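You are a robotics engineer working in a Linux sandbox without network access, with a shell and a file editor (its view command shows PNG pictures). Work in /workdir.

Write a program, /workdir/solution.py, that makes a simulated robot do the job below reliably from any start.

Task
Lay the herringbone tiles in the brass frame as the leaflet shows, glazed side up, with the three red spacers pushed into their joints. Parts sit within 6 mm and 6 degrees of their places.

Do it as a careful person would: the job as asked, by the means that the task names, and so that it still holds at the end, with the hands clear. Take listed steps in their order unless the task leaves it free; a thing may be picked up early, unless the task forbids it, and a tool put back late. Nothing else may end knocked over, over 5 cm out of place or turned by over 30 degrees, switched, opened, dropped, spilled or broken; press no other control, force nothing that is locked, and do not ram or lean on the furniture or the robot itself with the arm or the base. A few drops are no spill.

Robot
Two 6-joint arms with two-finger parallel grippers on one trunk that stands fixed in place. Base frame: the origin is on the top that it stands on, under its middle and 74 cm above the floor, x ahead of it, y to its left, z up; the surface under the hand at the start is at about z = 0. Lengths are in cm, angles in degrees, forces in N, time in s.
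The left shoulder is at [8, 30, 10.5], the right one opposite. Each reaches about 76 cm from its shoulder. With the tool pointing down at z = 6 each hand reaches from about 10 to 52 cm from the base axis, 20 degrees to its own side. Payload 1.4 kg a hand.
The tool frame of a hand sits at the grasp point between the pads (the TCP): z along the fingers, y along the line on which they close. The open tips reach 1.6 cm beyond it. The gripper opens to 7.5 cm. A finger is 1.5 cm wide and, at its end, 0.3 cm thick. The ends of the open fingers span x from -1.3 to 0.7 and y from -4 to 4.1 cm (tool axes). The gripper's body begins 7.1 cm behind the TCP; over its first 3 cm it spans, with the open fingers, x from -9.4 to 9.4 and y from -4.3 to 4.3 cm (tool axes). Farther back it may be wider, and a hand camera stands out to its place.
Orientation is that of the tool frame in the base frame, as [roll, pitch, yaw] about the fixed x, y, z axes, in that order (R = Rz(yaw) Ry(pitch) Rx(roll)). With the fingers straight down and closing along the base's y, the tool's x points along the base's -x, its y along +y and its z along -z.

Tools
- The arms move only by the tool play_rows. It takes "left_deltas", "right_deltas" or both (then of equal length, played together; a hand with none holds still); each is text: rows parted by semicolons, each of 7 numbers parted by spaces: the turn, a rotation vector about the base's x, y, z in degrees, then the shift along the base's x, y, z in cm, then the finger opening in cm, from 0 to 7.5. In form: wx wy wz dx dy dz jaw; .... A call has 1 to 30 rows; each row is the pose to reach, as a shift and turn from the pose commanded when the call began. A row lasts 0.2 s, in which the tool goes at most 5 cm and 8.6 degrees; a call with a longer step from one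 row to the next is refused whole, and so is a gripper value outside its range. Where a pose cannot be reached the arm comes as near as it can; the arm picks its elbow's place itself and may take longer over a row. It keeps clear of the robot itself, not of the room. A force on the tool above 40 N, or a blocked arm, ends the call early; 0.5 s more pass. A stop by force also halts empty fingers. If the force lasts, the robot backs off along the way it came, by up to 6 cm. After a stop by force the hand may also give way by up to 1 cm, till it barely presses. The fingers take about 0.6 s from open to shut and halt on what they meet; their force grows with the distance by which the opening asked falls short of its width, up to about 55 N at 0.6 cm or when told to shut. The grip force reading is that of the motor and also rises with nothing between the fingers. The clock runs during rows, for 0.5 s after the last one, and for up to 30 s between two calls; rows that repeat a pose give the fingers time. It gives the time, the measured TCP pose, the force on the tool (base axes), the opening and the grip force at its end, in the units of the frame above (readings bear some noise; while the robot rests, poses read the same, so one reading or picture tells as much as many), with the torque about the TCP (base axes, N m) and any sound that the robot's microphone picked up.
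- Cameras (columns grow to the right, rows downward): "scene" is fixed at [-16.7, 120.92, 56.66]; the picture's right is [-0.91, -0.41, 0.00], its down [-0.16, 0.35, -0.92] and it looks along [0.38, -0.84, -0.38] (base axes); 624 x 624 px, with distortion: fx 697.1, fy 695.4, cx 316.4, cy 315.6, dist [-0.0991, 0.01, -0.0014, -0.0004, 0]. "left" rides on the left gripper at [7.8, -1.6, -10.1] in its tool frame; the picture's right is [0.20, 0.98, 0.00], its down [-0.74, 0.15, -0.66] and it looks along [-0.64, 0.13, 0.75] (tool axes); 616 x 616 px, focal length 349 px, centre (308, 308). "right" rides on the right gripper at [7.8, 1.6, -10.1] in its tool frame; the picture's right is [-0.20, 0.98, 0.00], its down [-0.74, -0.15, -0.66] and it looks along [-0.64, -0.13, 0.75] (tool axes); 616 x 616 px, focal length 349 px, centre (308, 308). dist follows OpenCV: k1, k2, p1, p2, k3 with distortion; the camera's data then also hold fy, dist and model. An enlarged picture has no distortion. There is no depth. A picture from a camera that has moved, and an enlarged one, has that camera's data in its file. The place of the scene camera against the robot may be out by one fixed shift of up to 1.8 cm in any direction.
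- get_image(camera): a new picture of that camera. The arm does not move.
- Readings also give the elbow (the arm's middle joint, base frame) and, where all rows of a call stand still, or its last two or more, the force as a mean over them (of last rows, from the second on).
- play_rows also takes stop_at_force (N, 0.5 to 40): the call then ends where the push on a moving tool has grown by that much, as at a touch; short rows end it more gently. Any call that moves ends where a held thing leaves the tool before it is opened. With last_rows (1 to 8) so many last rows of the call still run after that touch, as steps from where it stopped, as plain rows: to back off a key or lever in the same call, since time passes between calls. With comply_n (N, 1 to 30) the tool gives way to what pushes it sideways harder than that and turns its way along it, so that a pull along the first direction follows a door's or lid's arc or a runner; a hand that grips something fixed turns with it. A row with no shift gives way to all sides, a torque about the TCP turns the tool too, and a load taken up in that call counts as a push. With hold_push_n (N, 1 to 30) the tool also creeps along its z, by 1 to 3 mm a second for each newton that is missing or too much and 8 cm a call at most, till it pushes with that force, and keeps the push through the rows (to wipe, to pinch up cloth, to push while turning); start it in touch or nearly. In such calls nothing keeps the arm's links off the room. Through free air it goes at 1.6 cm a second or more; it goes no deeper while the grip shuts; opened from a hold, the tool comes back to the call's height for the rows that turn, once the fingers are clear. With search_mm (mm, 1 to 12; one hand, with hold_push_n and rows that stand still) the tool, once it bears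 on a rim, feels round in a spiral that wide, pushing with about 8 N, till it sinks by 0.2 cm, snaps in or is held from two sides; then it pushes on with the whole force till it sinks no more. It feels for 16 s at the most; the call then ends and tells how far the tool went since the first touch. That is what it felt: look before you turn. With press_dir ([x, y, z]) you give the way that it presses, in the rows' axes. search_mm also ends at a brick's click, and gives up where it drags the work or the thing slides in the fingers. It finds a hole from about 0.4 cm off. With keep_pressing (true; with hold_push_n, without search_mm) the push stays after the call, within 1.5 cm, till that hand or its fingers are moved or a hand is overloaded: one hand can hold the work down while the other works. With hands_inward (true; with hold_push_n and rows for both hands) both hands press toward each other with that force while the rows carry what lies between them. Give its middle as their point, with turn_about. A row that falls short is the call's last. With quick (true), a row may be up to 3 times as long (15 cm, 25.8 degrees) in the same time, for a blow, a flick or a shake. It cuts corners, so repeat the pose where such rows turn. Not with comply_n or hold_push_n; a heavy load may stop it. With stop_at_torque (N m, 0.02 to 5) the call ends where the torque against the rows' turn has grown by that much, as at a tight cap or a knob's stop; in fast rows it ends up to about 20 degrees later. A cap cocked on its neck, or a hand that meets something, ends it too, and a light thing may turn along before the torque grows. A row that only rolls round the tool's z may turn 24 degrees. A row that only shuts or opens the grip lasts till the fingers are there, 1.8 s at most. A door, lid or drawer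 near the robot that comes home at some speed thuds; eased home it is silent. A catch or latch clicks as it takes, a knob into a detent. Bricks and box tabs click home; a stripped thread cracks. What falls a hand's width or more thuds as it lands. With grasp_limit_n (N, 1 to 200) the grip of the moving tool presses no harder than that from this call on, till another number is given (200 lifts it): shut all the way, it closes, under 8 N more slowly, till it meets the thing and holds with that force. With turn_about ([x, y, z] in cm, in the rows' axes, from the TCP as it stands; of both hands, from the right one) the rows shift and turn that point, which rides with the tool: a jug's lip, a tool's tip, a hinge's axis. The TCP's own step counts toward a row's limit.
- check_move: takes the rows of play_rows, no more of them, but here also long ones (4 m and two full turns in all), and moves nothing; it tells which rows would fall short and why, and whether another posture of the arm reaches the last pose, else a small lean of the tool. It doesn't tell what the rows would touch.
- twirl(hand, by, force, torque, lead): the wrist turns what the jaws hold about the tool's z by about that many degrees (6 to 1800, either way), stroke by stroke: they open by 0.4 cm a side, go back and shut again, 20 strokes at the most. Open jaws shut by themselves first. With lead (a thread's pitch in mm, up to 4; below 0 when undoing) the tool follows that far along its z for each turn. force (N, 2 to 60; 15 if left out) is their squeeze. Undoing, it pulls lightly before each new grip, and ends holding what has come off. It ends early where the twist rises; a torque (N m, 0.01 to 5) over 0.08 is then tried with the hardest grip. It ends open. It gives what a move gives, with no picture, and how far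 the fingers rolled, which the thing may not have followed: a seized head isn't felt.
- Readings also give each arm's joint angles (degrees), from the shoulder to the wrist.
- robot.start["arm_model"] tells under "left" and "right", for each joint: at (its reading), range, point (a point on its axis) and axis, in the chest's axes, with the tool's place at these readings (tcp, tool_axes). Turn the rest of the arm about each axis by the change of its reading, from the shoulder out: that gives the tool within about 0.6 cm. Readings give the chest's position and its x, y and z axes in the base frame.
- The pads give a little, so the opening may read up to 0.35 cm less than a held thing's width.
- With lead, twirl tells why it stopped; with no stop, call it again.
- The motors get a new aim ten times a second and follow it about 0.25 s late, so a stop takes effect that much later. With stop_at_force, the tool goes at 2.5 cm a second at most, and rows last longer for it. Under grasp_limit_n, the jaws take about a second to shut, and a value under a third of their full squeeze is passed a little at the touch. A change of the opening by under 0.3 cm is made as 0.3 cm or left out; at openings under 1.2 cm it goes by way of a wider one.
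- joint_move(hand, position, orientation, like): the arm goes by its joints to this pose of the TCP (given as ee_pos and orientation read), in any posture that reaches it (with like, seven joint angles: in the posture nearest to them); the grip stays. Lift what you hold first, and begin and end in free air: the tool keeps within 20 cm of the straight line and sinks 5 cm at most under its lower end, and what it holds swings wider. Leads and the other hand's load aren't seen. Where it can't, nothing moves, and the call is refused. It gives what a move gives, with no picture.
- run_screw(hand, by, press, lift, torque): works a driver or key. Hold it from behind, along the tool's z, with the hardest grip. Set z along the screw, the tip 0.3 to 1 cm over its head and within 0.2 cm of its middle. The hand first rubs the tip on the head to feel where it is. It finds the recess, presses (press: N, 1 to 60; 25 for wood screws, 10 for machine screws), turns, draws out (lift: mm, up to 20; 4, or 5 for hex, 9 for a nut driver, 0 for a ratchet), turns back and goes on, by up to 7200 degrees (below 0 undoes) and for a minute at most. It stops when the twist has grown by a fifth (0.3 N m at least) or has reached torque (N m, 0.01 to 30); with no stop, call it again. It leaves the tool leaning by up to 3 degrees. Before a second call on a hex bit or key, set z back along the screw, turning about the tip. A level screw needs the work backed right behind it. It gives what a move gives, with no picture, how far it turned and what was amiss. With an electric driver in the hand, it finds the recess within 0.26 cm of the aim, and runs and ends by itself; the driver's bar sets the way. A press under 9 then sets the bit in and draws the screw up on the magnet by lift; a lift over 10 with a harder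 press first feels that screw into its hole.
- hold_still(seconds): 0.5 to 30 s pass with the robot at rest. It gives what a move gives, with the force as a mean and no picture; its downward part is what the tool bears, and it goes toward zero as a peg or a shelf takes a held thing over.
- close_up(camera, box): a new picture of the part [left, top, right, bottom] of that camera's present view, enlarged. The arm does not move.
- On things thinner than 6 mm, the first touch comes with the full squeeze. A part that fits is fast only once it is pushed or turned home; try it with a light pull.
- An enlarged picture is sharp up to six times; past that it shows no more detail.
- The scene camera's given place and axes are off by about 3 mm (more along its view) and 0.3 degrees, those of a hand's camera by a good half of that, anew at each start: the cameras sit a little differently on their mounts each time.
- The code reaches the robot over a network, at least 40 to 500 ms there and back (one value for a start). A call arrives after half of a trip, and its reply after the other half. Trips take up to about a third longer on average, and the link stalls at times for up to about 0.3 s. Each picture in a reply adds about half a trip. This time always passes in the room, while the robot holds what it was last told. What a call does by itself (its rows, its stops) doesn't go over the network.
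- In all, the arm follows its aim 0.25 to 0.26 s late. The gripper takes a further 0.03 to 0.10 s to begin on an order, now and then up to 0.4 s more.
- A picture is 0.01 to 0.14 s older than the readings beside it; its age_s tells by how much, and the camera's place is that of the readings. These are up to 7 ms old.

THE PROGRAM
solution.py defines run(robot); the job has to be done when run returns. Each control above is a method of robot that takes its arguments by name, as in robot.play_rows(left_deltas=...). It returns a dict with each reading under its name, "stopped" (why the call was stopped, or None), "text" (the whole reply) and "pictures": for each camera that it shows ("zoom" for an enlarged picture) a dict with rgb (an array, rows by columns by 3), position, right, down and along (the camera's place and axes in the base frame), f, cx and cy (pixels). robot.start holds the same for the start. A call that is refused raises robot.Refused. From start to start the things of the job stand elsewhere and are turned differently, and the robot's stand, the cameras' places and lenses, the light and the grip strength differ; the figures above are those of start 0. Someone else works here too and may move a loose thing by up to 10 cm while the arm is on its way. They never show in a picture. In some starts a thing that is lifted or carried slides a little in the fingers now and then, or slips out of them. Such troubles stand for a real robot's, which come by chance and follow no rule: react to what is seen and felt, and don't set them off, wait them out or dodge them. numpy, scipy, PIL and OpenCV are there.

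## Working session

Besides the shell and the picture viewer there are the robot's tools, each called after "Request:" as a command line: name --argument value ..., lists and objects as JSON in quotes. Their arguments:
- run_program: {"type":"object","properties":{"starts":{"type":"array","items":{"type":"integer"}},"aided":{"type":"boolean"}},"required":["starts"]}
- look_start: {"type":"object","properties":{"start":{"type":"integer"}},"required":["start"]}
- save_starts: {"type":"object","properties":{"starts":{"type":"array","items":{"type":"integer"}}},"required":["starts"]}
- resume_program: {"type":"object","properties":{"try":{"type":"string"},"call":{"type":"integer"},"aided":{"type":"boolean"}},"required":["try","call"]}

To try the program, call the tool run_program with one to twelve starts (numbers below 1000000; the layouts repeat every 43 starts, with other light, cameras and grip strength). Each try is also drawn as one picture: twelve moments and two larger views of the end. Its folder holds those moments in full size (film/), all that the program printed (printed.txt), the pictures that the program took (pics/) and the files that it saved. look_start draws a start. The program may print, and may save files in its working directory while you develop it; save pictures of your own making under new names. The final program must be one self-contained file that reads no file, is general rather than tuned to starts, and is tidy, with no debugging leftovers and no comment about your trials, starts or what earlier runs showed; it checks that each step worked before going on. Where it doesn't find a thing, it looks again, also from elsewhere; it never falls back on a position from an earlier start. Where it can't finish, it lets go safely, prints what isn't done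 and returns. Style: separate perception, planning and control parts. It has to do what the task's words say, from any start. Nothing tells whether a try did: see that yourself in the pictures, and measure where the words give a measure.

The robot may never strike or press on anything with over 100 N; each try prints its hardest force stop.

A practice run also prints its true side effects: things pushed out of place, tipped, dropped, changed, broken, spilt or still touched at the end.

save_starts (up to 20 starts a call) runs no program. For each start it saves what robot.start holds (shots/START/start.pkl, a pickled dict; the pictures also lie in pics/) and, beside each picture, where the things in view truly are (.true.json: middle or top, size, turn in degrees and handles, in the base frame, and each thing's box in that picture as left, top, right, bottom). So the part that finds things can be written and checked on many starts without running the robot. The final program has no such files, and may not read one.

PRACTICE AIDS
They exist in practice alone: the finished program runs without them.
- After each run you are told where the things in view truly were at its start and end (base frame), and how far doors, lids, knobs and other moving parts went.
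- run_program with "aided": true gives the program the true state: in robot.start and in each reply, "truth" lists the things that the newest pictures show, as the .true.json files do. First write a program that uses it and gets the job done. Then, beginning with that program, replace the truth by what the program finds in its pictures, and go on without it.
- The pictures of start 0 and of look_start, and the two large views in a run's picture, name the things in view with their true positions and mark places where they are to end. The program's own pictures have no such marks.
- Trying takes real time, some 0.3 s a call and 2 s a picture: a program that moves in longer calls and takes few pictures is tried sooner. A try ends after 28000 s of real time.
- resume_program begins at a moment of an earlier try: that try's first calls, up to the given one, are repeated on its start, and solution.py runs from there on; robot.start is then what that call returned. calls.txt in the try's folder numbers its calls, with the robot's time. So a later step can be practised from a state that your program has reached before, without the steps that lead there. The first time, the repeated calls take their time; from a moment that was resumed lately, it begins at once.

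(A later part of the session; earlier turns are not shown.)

View /workdir/dev/m.png

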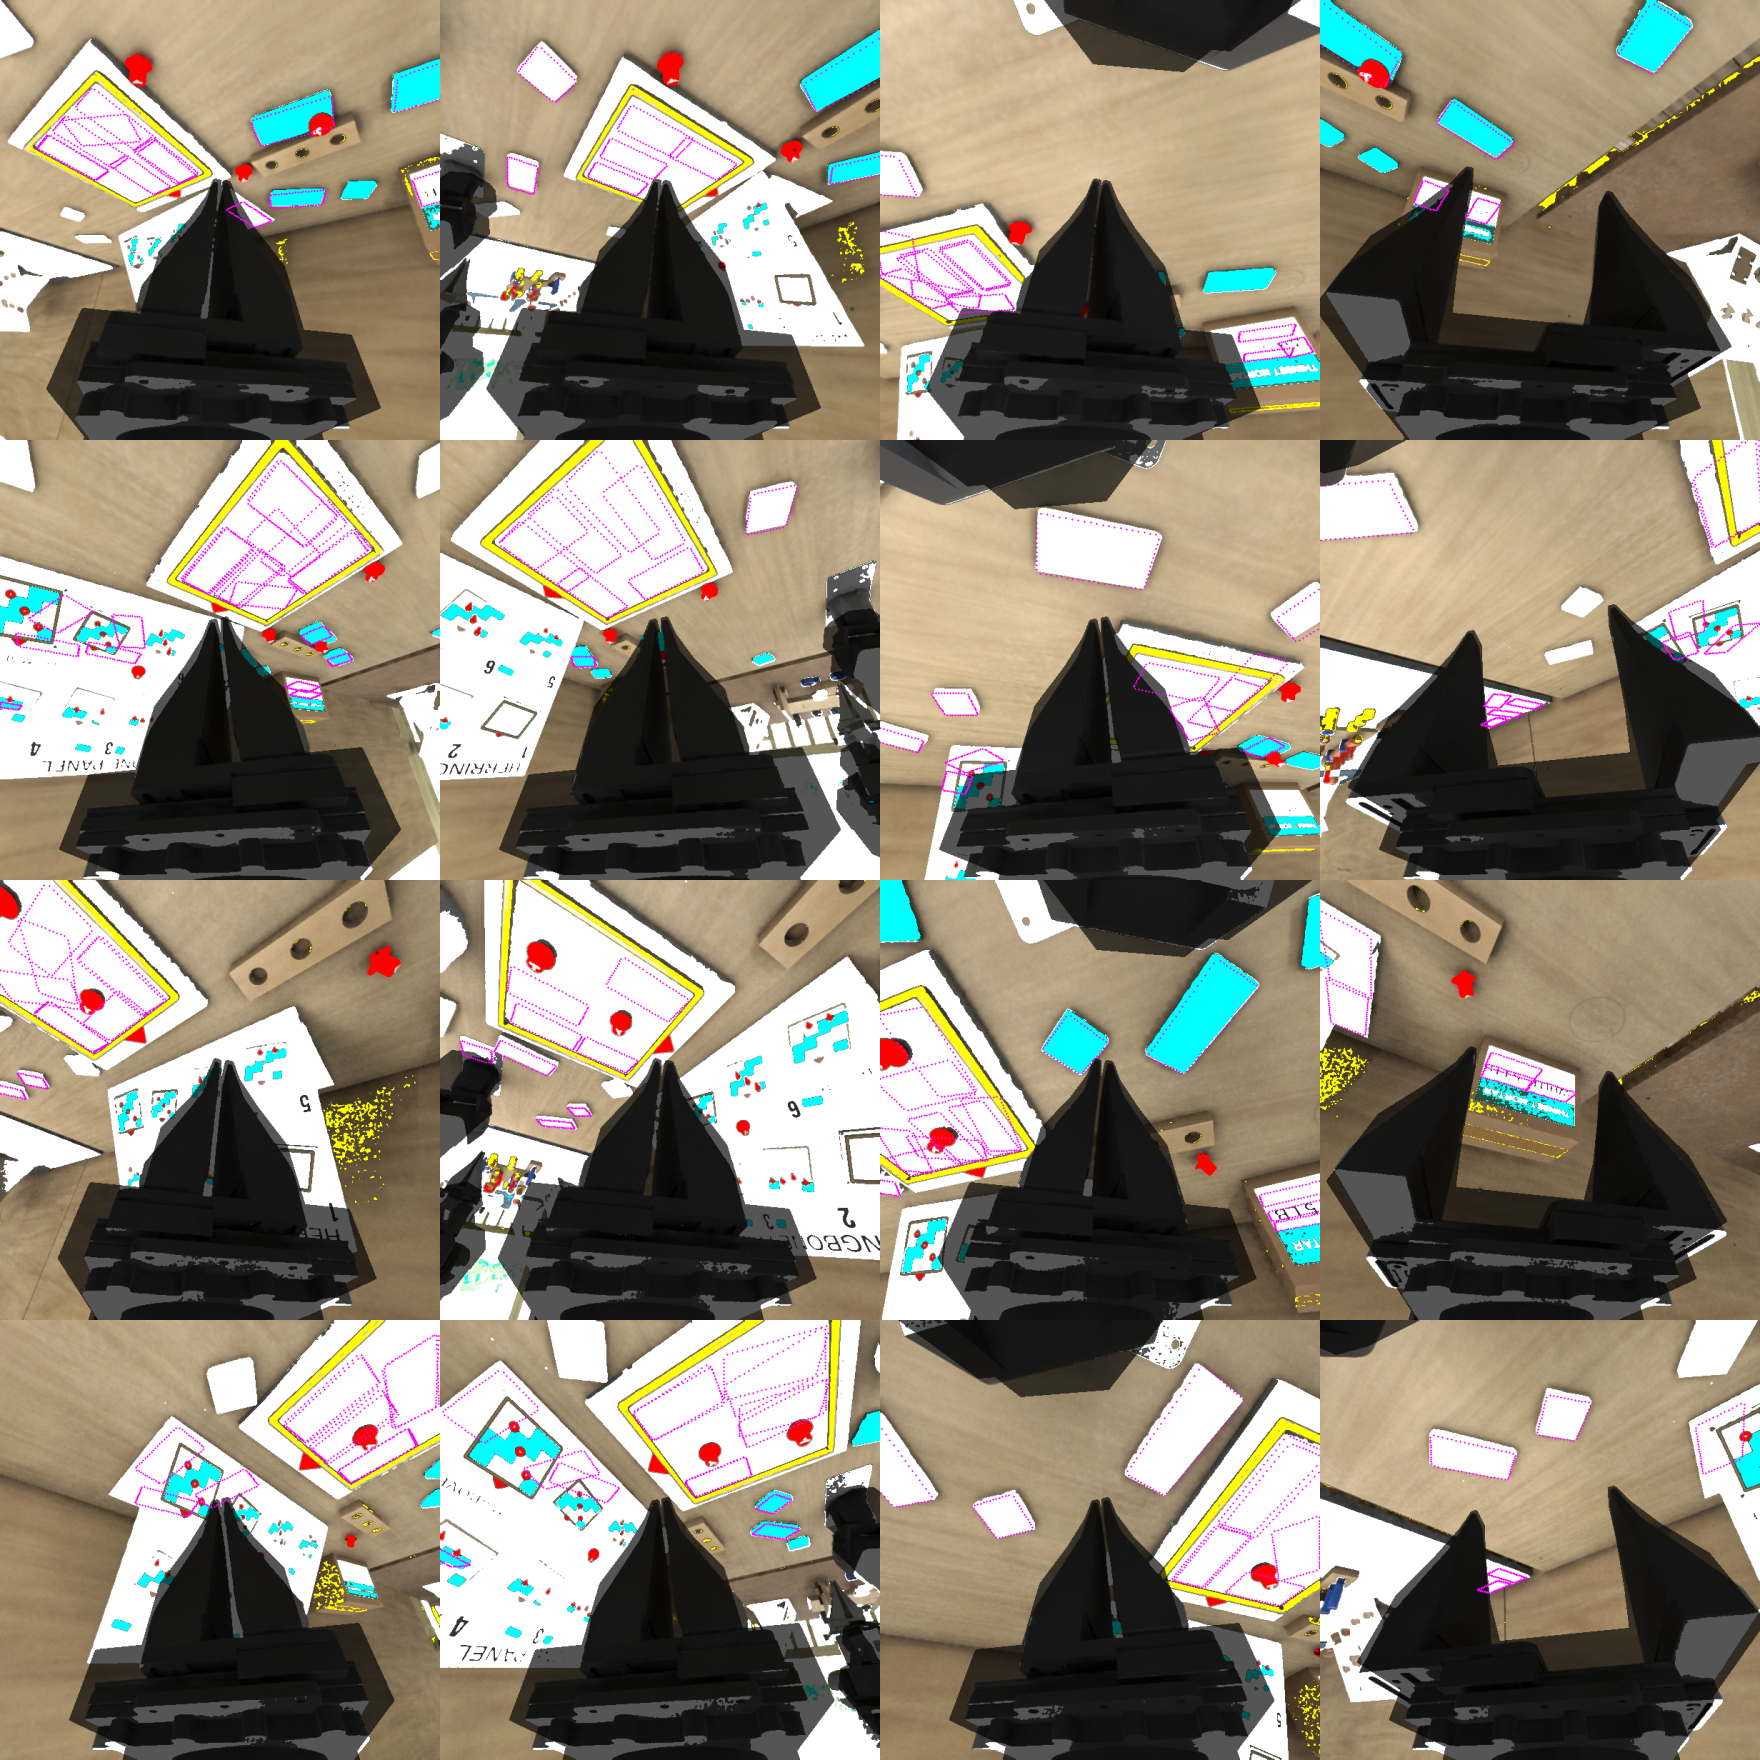

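```bash
cd /workdir; ls -la . dev src runs | head -100; wc -l src/*
```

```text
.:
total 44
drwxr-xr-x  8 agent agent 4096 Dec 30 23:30 .
drwxr-xr-x 22 root  root  4096 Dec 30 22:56 ..
drwxr-xr-x  2 agent agent 4096 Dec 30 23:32 dev
drwxr-xr-x  2 agent agent 4096 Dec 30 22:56 pics
drwxr-xr-x 12 agent agent 4096 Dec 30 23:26 runs
drwxr-xr-x 49 agent agent 4096 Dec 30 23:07 shots
-rw-r--r--  1 agent agent 4865 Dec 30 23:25 solution.py
drwxr-xr-x  2 agent agent 4096 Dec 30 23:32 src
drwxr-xr-x  3 agent agent 4096 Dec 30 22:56 start0

dev:
total 3664
drwxr-xr-x 2 agent agent    4096 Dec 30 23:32 .
drwxr-xr-x 8 agent agent    4096 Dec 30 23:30 ..
-rwxr-xr-x 1 agent agent     373 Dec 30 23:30 build.sh
-rw-r--r-- 1 agent agent    1057 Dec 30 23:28 col.py
-rw-r--r-- 1 agent agent    2434 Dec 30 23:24 cov.py
-rw-r--r-- 1 agent agent    1755 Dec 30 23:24 cov2.py
-rw-r--r-- 1 agent agent     771 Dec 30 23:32 ds.py
-rw-r--r-- 1 agent agent  368853 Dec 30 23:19 fit0.pkl
-rw-r--r-- 1 agent agent    4638 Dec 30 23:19 fit0.py
-rw-r--r-- 1 agent agent    1824 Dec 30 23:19 fit1.py
-rw-r--r-- 1 agent agent    2343 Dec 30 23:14 kin.py
-rw-r--r-- 1 agent agent     889 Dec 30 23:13 kin0.py
-rw-r--r-- 1 agent agent    1168 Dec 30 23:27 lg.py
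-rw-r--r-- 1 agent agent 3253330 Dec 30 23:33 m.png
-rw-r--r-- 1 agent agent     531 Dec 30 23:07 mont.py
-rw-r--r-- 1 agent agent    1043 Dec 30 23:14 plot.py
-rw-r--r-- 1 agent agent   36538 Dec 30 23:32 sol.py
-rw-r--r-- 1 agent agent     837 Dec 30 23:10 truth.py
-rw-r--r-- 1 agent agent    1522 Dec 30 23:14 x1.py
-rw-r--r-- 1 agent agent     817 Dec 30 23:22 x2.py
-rw-r--r-- 1 agent agent     569 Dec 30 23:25 x3.py
-rwxr-xr-x 1 agent agent     135 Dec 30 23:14 xb.sh
-rw-r--r-- 1 agent agent    2499 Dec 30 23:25 xlib.py

runs:
total 48
drwxr-xr-x 12 agent agent 4096 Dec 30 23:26 .
drwxr-xr-x  8 agent agent 4096 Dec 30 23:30 ..
drwxr-xr-x  3 agent agent 4096 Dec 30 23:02 002_start1
drwxr-xr-x  4 agent agent 4096 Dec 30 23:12 005_start4
drwxr-xr-x  4 agent agent 4096 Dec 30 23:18 006_start4
drwxr-xr-x  4 agent agent 4096 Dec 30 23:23 007_start4
drwxr-xr-x  4 agent agent 4096 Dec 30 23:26 008_start10
drwxr-xr-x  4 agent agent 4096 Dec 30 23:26 008_start15
drwxr-xr-x  4 agent agent 4096 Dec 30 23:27 008_start28
drwxr-xr-x  4 agent agent 4096 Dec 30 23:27 008_start36
drwxr-xr-x  4 agent agent 4096 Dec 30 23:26 008_start41
drwxr-xr-x  4 agent agent 4096 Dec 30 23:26 008_start7

src:
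total 52
drwxr-xr-x 2 agent agent  4096 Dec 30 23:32 .
drwxr-xr-x 8 agent agent  4096 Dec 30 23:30 ..
-rw-r--r-- 1 agent agent  1781 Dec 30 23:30 p0_head.py
-rw-r--r-- 1 agent agent 11090 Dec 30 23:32 p1_geometry.py
-rw-r--r-- 1 agent agent 20720 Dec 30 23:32 p2_pictures.py
-rw-r--r-- 1 agent agent  2947 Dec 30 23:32 p3_belief.py
   40 src/p0_head.py
  288 src/p1_geometry.py
  433 src/p2_pictures.py
   67 src/p3_belief.py
  828 total
```

```bash
cd /workdir; cat src/p0_head.py src/p1_geometry.py
```

```text
"""Lays the herringbone panel with a two-armed robot.

Parts: geometry and the robot's model, perception, planning, control, and the job itself.
Lengths are in cm and angles in degrees, in the robot's base frame unless stated otherwise.
"""
import itertools
from collections import namedtuple
from functools import cached_property

import cv2
import numpy as np
from scipy.ndimage import map_coordinates
from scipy.optimize import least_squares
from scipy.spatial.transform import Rotation

# ======================================================================================
# The things of the job
# ======================================================================================

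TILE_WIDTH, TILE_LENGTH, TILE_THICK, JOINT = 4.8, 9.9, 1.1, 0.3
PITCH = TILE_WIDTH + JOINT
BOARD_HALF, BOARD_TOP = 12.83, 1.3
RIM_INNER, RIM_OUTER, RIM_TOP = 10.35, 10.9, 2.18
LAID_TOP = BOARD_TOP + TILE_THICK
ARROW = np.array([11.6, 0.0, BOARD_TOP])

# The leaflet's pattern in the order of its steps. The frame's x points to the red arrow;
# rows count from the arrow's side and columns from the left, in cells.
Slot = namedtuple("Slot", "step colour long row column yaw")
SLOTS = [
    Slot(2, "teal", False, 0.5, 0.5, 0), Slot(2, "white", False, 0.5, 2.5, 0),
    Slot(2, "teal", False, 0.5, 3.5, 0), Slot(2, "white", True, 1.0, 1.5, 0),
    Slot(3, "teal", True, 1.5, 3.0, 90), Slot(3, "white", True, 2.0, 0.5, 0),
    Slot(4, "teal", True, 2.5, 2.0, 90), Slot(4, "white", True, 3.0, 3.5, 0),
    Slot(5, "teal", True, 3.5, 1.0, 90), Slot(5, "white", False, 3.5, 2.5, 0),
]
# The joints that take a spacer; yaw is the way in which the stem of its T points.
Junction = namedtuple("Junction", "row column yaw")
JUNCTIONS = [Junction(1, 1, 90), Junction(2, 2, 0), Junction(3, 3, 90)]

# ======================================================================================
# Geometry
# ======================================================================================

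UP = np.array([0.0, 0.0, 1.0])
DOWN = np.diag([-1.0, 1.0, -1.0])


def rotation(vector):
    """The rotation matrix of a rotation vector in degrees."""
    return Rotation.from_rotvec(np.radians(vector)).as_matrix()


def rotation_vector(matrix):
    return np.degrees(Rotation.from_matrix(matrix).as_rotvec())


def about_x(angle):
    return rotation(np.multiply.outer(angle, [1.0, 0.0, 0.0]))


def about_y(angle):
    return rotation(np.multiply.outer(angle, [0.0, 1.0, 0.0]))


def about_z(angle):
    return rotation(np.multiply.outer(angle, UP))


def unit(vector):
    return vector / np.maximum(np.linalg.norm(vector, axis=-1, keepdims=True), 1e-9)


def norm(vector):
    return np.linalg.norm(vector, axis=-1)


def wrap(angle, period=360.0):
    return (angle + period / 2) % period - period / 2


def heading(vector):
    return np.degrees(np.arctan2(vector[..., 1], vector[..., 0]))


def angle_between(a, b):
    return np.degrees(np.arccos(np.clip((unit(a) * unit(b)).sum(-1), -1, 1)))


def grid(*axes):
    """All combinations of the given values, one to a row."""
    return np.stack(np.meshgrid(*axes, indexing="ij"), -1).reshape(-1, len(axes)).astype(float)


class Pose:
    """A rigid placement, or an array of them: position p and rotation R."""

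    def __init__(self, p=(0.0, 0.0, 0.0), R=np.eye(3)):
        self.p, self.R = np.array(p, float), np.array(R, float)
        if self.p.shape[:-1] != self.R.shape[:-2]:
            shape = np.broadcast_shapes(self.p.shape[:-1], self.R.shape[:-2])
            self.p = np.broadcast_to(self.p, shape + (3,))
            self.R = np.broadcast_to(self.R, shape + (3, 3))

    def __matmul__(self, other):
        return Pose(self.p + (self.R @ other.p[..., None])[..., 0], self.R @ other.R)

    def __getitem__(self, index):
        return Pose(self.p[index], self.R[index])

    def __len__(self):
        return len(self.p)

    @staticmethod
    def stack(poses):
        return Pose([pose.p for pose in poses], [pose.R for pose in poses])

    @property
    def inverse(self):
        back = np.swapaxes(self.R, -1, -2)
        return Pose(-(back @ self.p[..., None])[..., 0], back)

    @property
    def yaw(self):
        return heading(self.R[..., :, 0])

    @property
    def tilt(self):
        return np.degrees(np.arccos(np.clip(self.R[..., 2, 2], -1, 1)))

    def apply(self, points):
        """Points of this frame in the outer one; an array of poses gives a set for each."""
        points = np.asarray(points, float)
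        if self.p.ndim == 1:
            return points @ self.R.T + self.p
        return points @ np.swapaxes(self.R, -1, -2) + self.p[..., None, :]

    def local(self, points):
        return (np.asarray(points, float) - self.p) @ self.R

    def shifted(self, shift):
        return Pose(self.p + shift, self.R)

    def raised(self, height):
        return self.shifted(UP * height)

    def nudged(self, step):
        """Shifted by step[:3] and turned about its own origin by step[3:], in the outer axes."""
        return Pose(self.p + step[:3], rotation(step[3:]) @ self.R)

    def step_to(self, other):
        return np.r_[other.p - self.p, rotation_vector(other.R @ self.R.T)]


def flat_pose(x, y, z, yaw):
    return Pose(np.stack(np.broadcast_arrays(x, y, z), -1), about_z(yaw))


def cell_pose(row, column, z, yaw):
    """A place of the pattern, in the frame's axes."""
    return flat_pose((2 - row) * PITCH, (2 - column) * PITCH, z, yaw)


class Box:
    def __init__(self, pose, half):
        self.pose, self.half = pose, np.array(half, float)

    @property
    def corners(self):
        return self.pose.apply(grid([-1, 1], [-1, 1], [-1, 1]) * self.half)

    def distance(self, points):
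        """Signed distance of points from the box."""
        over = np.abs(self.pose.local(points)) - self.half
        return norm(np.maximum(over, 0)) + np.minimum(over.max(-1), 0)

    def hides(self, eye, points):
        """Which points lie behind the box as seen from the eye."""
        start = self.pose.local(eye)
        ray = self.pose.local(points) - start
        ray = np.where(np.abs(ray) < 1e-9, 1e-9, ray)
        a, b = (-self.half - start) / ray, (self.half - start) / ray
        enter, leave = np.minimum(a, b).max(-1), np.maximum(a, b).min(-1)
        return (enter < leave) & (enter < 1) & (leave > 0)


# ======================================================================================
# The robot's model
# ======================================================================================

SIGN = {"left": 1, "right": -1}
JOINT_LOW = np.array([-148.0, -88.0, 24.0, -88.0, 2.0, -118.0])
JOINT_HIGH = np.array([173.0, 118.0, 175.0, 88.0, 178.0, 118.0])
UPPER_ARM, FOREARM, FOREARM_RISE, WRIST_LINK = 26.4, 24.5, 6.0, 7.4
WRIST_TO_TCP = np.array([4.4, 0.0, 16.625])
TIP = 1.6
WIDE_OPEN = 7.5
# Cross-sections of a finger in the tool's axes: z, least x, greatest x, thickness.
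FINGER = np.array([(TIP, -0.45, 0.65, 0.25), (0.0, -1.4, 0.7, 0.55), (-2.0, -3.2, 0.75, 1.25),
                   (-4.0, -7.0, 0.85, 2.15), (-6.6, -9.2, 0.9, 2.25)])


def shoulder(side):
    return np.array([6.0, 30.0 * SIGN[side], 10.5])


def arm_frames(side, q):
    """The frames of turret, upper arm, forearm, wrist link, wrist and tool at joint angles q."""
    s, q = -SIGN[side], np.asarray(q, float)
    turret = Pose(shoulder(side), about_z(s * q[..., 0]))
    upper = turret @ Pose([2.0, 0, 0], about_y(q[..., 1]))
    fore = upper @ Pose([0, 0, UPPER_ARM], about_y(q[..., 2] - 90))
    link = fore @ Pose([FOREARM, 0, FOREARM_RISE], about_y(q[..., 3]))
    wrist = link @ Pose([WRIST_LINK, 0, 0], about_z(s * (90 - q[..., 4])) @ about_x(s * q[..., 5]))
    tool = wrist @ Pose(R=about_y(90.0)) @ Pose(WRIST_TO_TCP)
    return turret, upper, fore, link, wrist, tool


def tool_pose(side, q):
    return arm_frames(side, q)[-1]


def joint_angles(side, pose):
    """The joint angles that give a tool pose; out of reach they lie beyond the joints' ends."""
    s = -SIGN[side]
    wrist = pose.p - pose.R @ WRIST_TO_TCP - shoulder(side)
    azimuth = heading(wrist)
    axes = about_z(-azimuth) @ pose.R
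    y, z = axes[..., 1], axes[..., 2]
    pitch = np.arctan2(z[..., 0], z[..., 2]) % (2 * np.pi) - np.pi / 2
    swing = np.arcsin(np.clip(z[..., 1], -1, 1))
    sin, cos = np.sin(pitch), np.cos(pitch)
    roll = np.arctan2(sin * y[..., 0] + cos * y[..., 2],
                      np.cos(swing) * y[..., 1] - np.sin(swing) * (cos * y[..., 0] - sin * y[..., 2]))
    out = norm(wrist[..., :2]) - 2.0 - WRIST_LINK * cos
    high = wrist[..., 2] + WRIST_LINK * sin
    span, fore = np.hypot(out, high), np.hypot(FOREARM, FOREARM_RISE)
    inner = np.arccos(np.clip((UPPER_ARM ** 2 + fore ** 2 - span ** 2) / (2 * UPPER_ARM * fore), -1, 1))
    lift = np.arccos(np.clip((UPPER_ARM ** 2 + span ** 2 - fore ** 2) / (2 * UPPER_ARM * span), -1, 1))
    q2 = np.degrees(np.arctan2(out, high) - lift)
    q3 = 180 - np.degrees(inner - np.arctan2(FOREARM_RISE, FOREARM))
    return np.stack([s * azimuth, q2, q3, np.degrees(pitch) - q2 - q3 + 90,
                     90 - s * np.degrees(swing), s * np.degrees(roll)], -1)


def joint_margin(q):
    """How far the joints are from their ends; negative where a pose is out of reach."""
    return np.minimum(q - JOINT_LOW, JOINT_HIGH - q).min(-1)


def hand_turn(yaw, lean=0.0):
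    """Fingers down, the camera looking towards yaw; a positive lean points the fingers that way."""
    return about_z(yaw) @ about_y(-np.asarray(lean, float)) @ DOWN


def polar_pose(side, azimuth, radius, z, yaw, lean):
    """A tool pose about the arm's own axis; angles count outwards, the yaw from the azimuth."""
    s = SIGN[side]
    return Pose(shoulder(side) * [1, 1, 0] + about_z(s * azimuth) @ [radius, 0, z],
                hand_turn(s * (azimuth + yaw), lean))


def nominal_mount(side):
    """The hand camera's pose in the tool's axes, as built."""
    s = SIGN[side]
    along, right = unit(np.array([-0.643, 0.133 * s, 0.754])), np.array([0.203 * s, 0.979, 0.0])
    down = unit(np.cross(along, right))
    return Pose([7.8, -1.62 * s, -10.07], np.stack([np.cross(down, along), down, along], 1))


def gripper_hulls(gap):
    """Corner points of convex pieces that make up the gripper, in the tool's axes."""
    hulls = []
    for s in (1, -1):
        rings = [grid([x0, x1], [s * gap / 2, s * (gap / 2 + thick)], [z]) for z, x0, x1, thick in FINGER]
        hulls += [np.vstack(pair) for pair in zip(rings, rings[1:])]
    return hulls + [grid([-9.4, 1.0], [-3.9, 3.9], [-6.5, -8.3]), grid([-8, -1], [-3.2, 3.2], [-8, -14])]


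def arm_balls(side, q):
    """Centres and radii of balls that cover an arm from its turret to the gripper's motor."""
    turret, upper, fore, link, wrist, _ = arm_frames(side, q)
    parts = [(turret, [[0, 0, -6], [1, 0, -1]], 5.0),
             (upper, np.linspace([0, 0, 4], [0, 0, UPPER_ARM], 6), 4.2),
             (fore, np.linspace([4, 0, FOREARM_RISE], [FOREARM, 0, FOREARM_RISE], 6), 3.8),
             (link, [[3.5, 0, 3], [WRIST_LINK, 0, 6]], 4.2),
             (wrist, [[0, 0, 0], [3.5, 0, 0], [7, 0, 0]], 3.5)]
    centres = np.concatenate([frame.apply(points) for frame, points, _ in parts], axis=-2)
    return centres, np.concatenate([np.full(len(points), radius) for _, points, radius in parts])


class Calibration:
    """How an arm's true tool pose follows from the readings of its joints.

    The values are the joints' offsets, the sag of three joints under the hand's weight,
    a misplacement of the hand on the wrist and one of the arm's foot.
    """
    SPREAD = np.r_[[2.2] * 6, [1.2] * 3, [0.3] * 3, [0.5] * 3, [0.15] * 3]

    def __init__(self, side, values=None):
        self.side = side
        self.values = np.zeros(len(self.SPREAD)) if values is None else values

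    def bend(self, q):
        upper = np.radians(q[..., 1])
        fore = np.radians(q[..., 1] + q[..., 2] - 90 - 14)
        hand = np.radians(q[..., 1] + q[..., 2] + q[..., 3] - 90)
        lever4 = 14 * np.cos(hand)
        lever3 = lever4 + 25 * np.cos(fore)
        levers = np.stack([lever3 + UPPER_ARM * np.sin(upper), lever3, lever4], -1) / 30
        bend = np.broadcast_to(self.values[:6], q.shape).copy()
        bend[..., 1:4] += self.values[6:9] * levers
        return bend

    def true_pose(self, q):
        pose = tool_pose(self.side, q + self.bend(q)) @ Pose().nudged(self.values[9:15])
        return pose.shifted(self.values[15:])

    def angles_for(self, pose):
        q = joint_angles(self.side, pose.shifted(-self.values[15:]) @ Pose().nudged(self.values[9:15]).inverse)
        return q - self.bend(q - self.bend(q))

    def jacobian(self, q):
        pose = self.true_pose(q)
        return np.stack([pose.step_to(Calibration(self.side, self.values + step).true_pose(q)) / 0.01
                         for step in np.eye(len(self.values)) * 0.01], 1)
```

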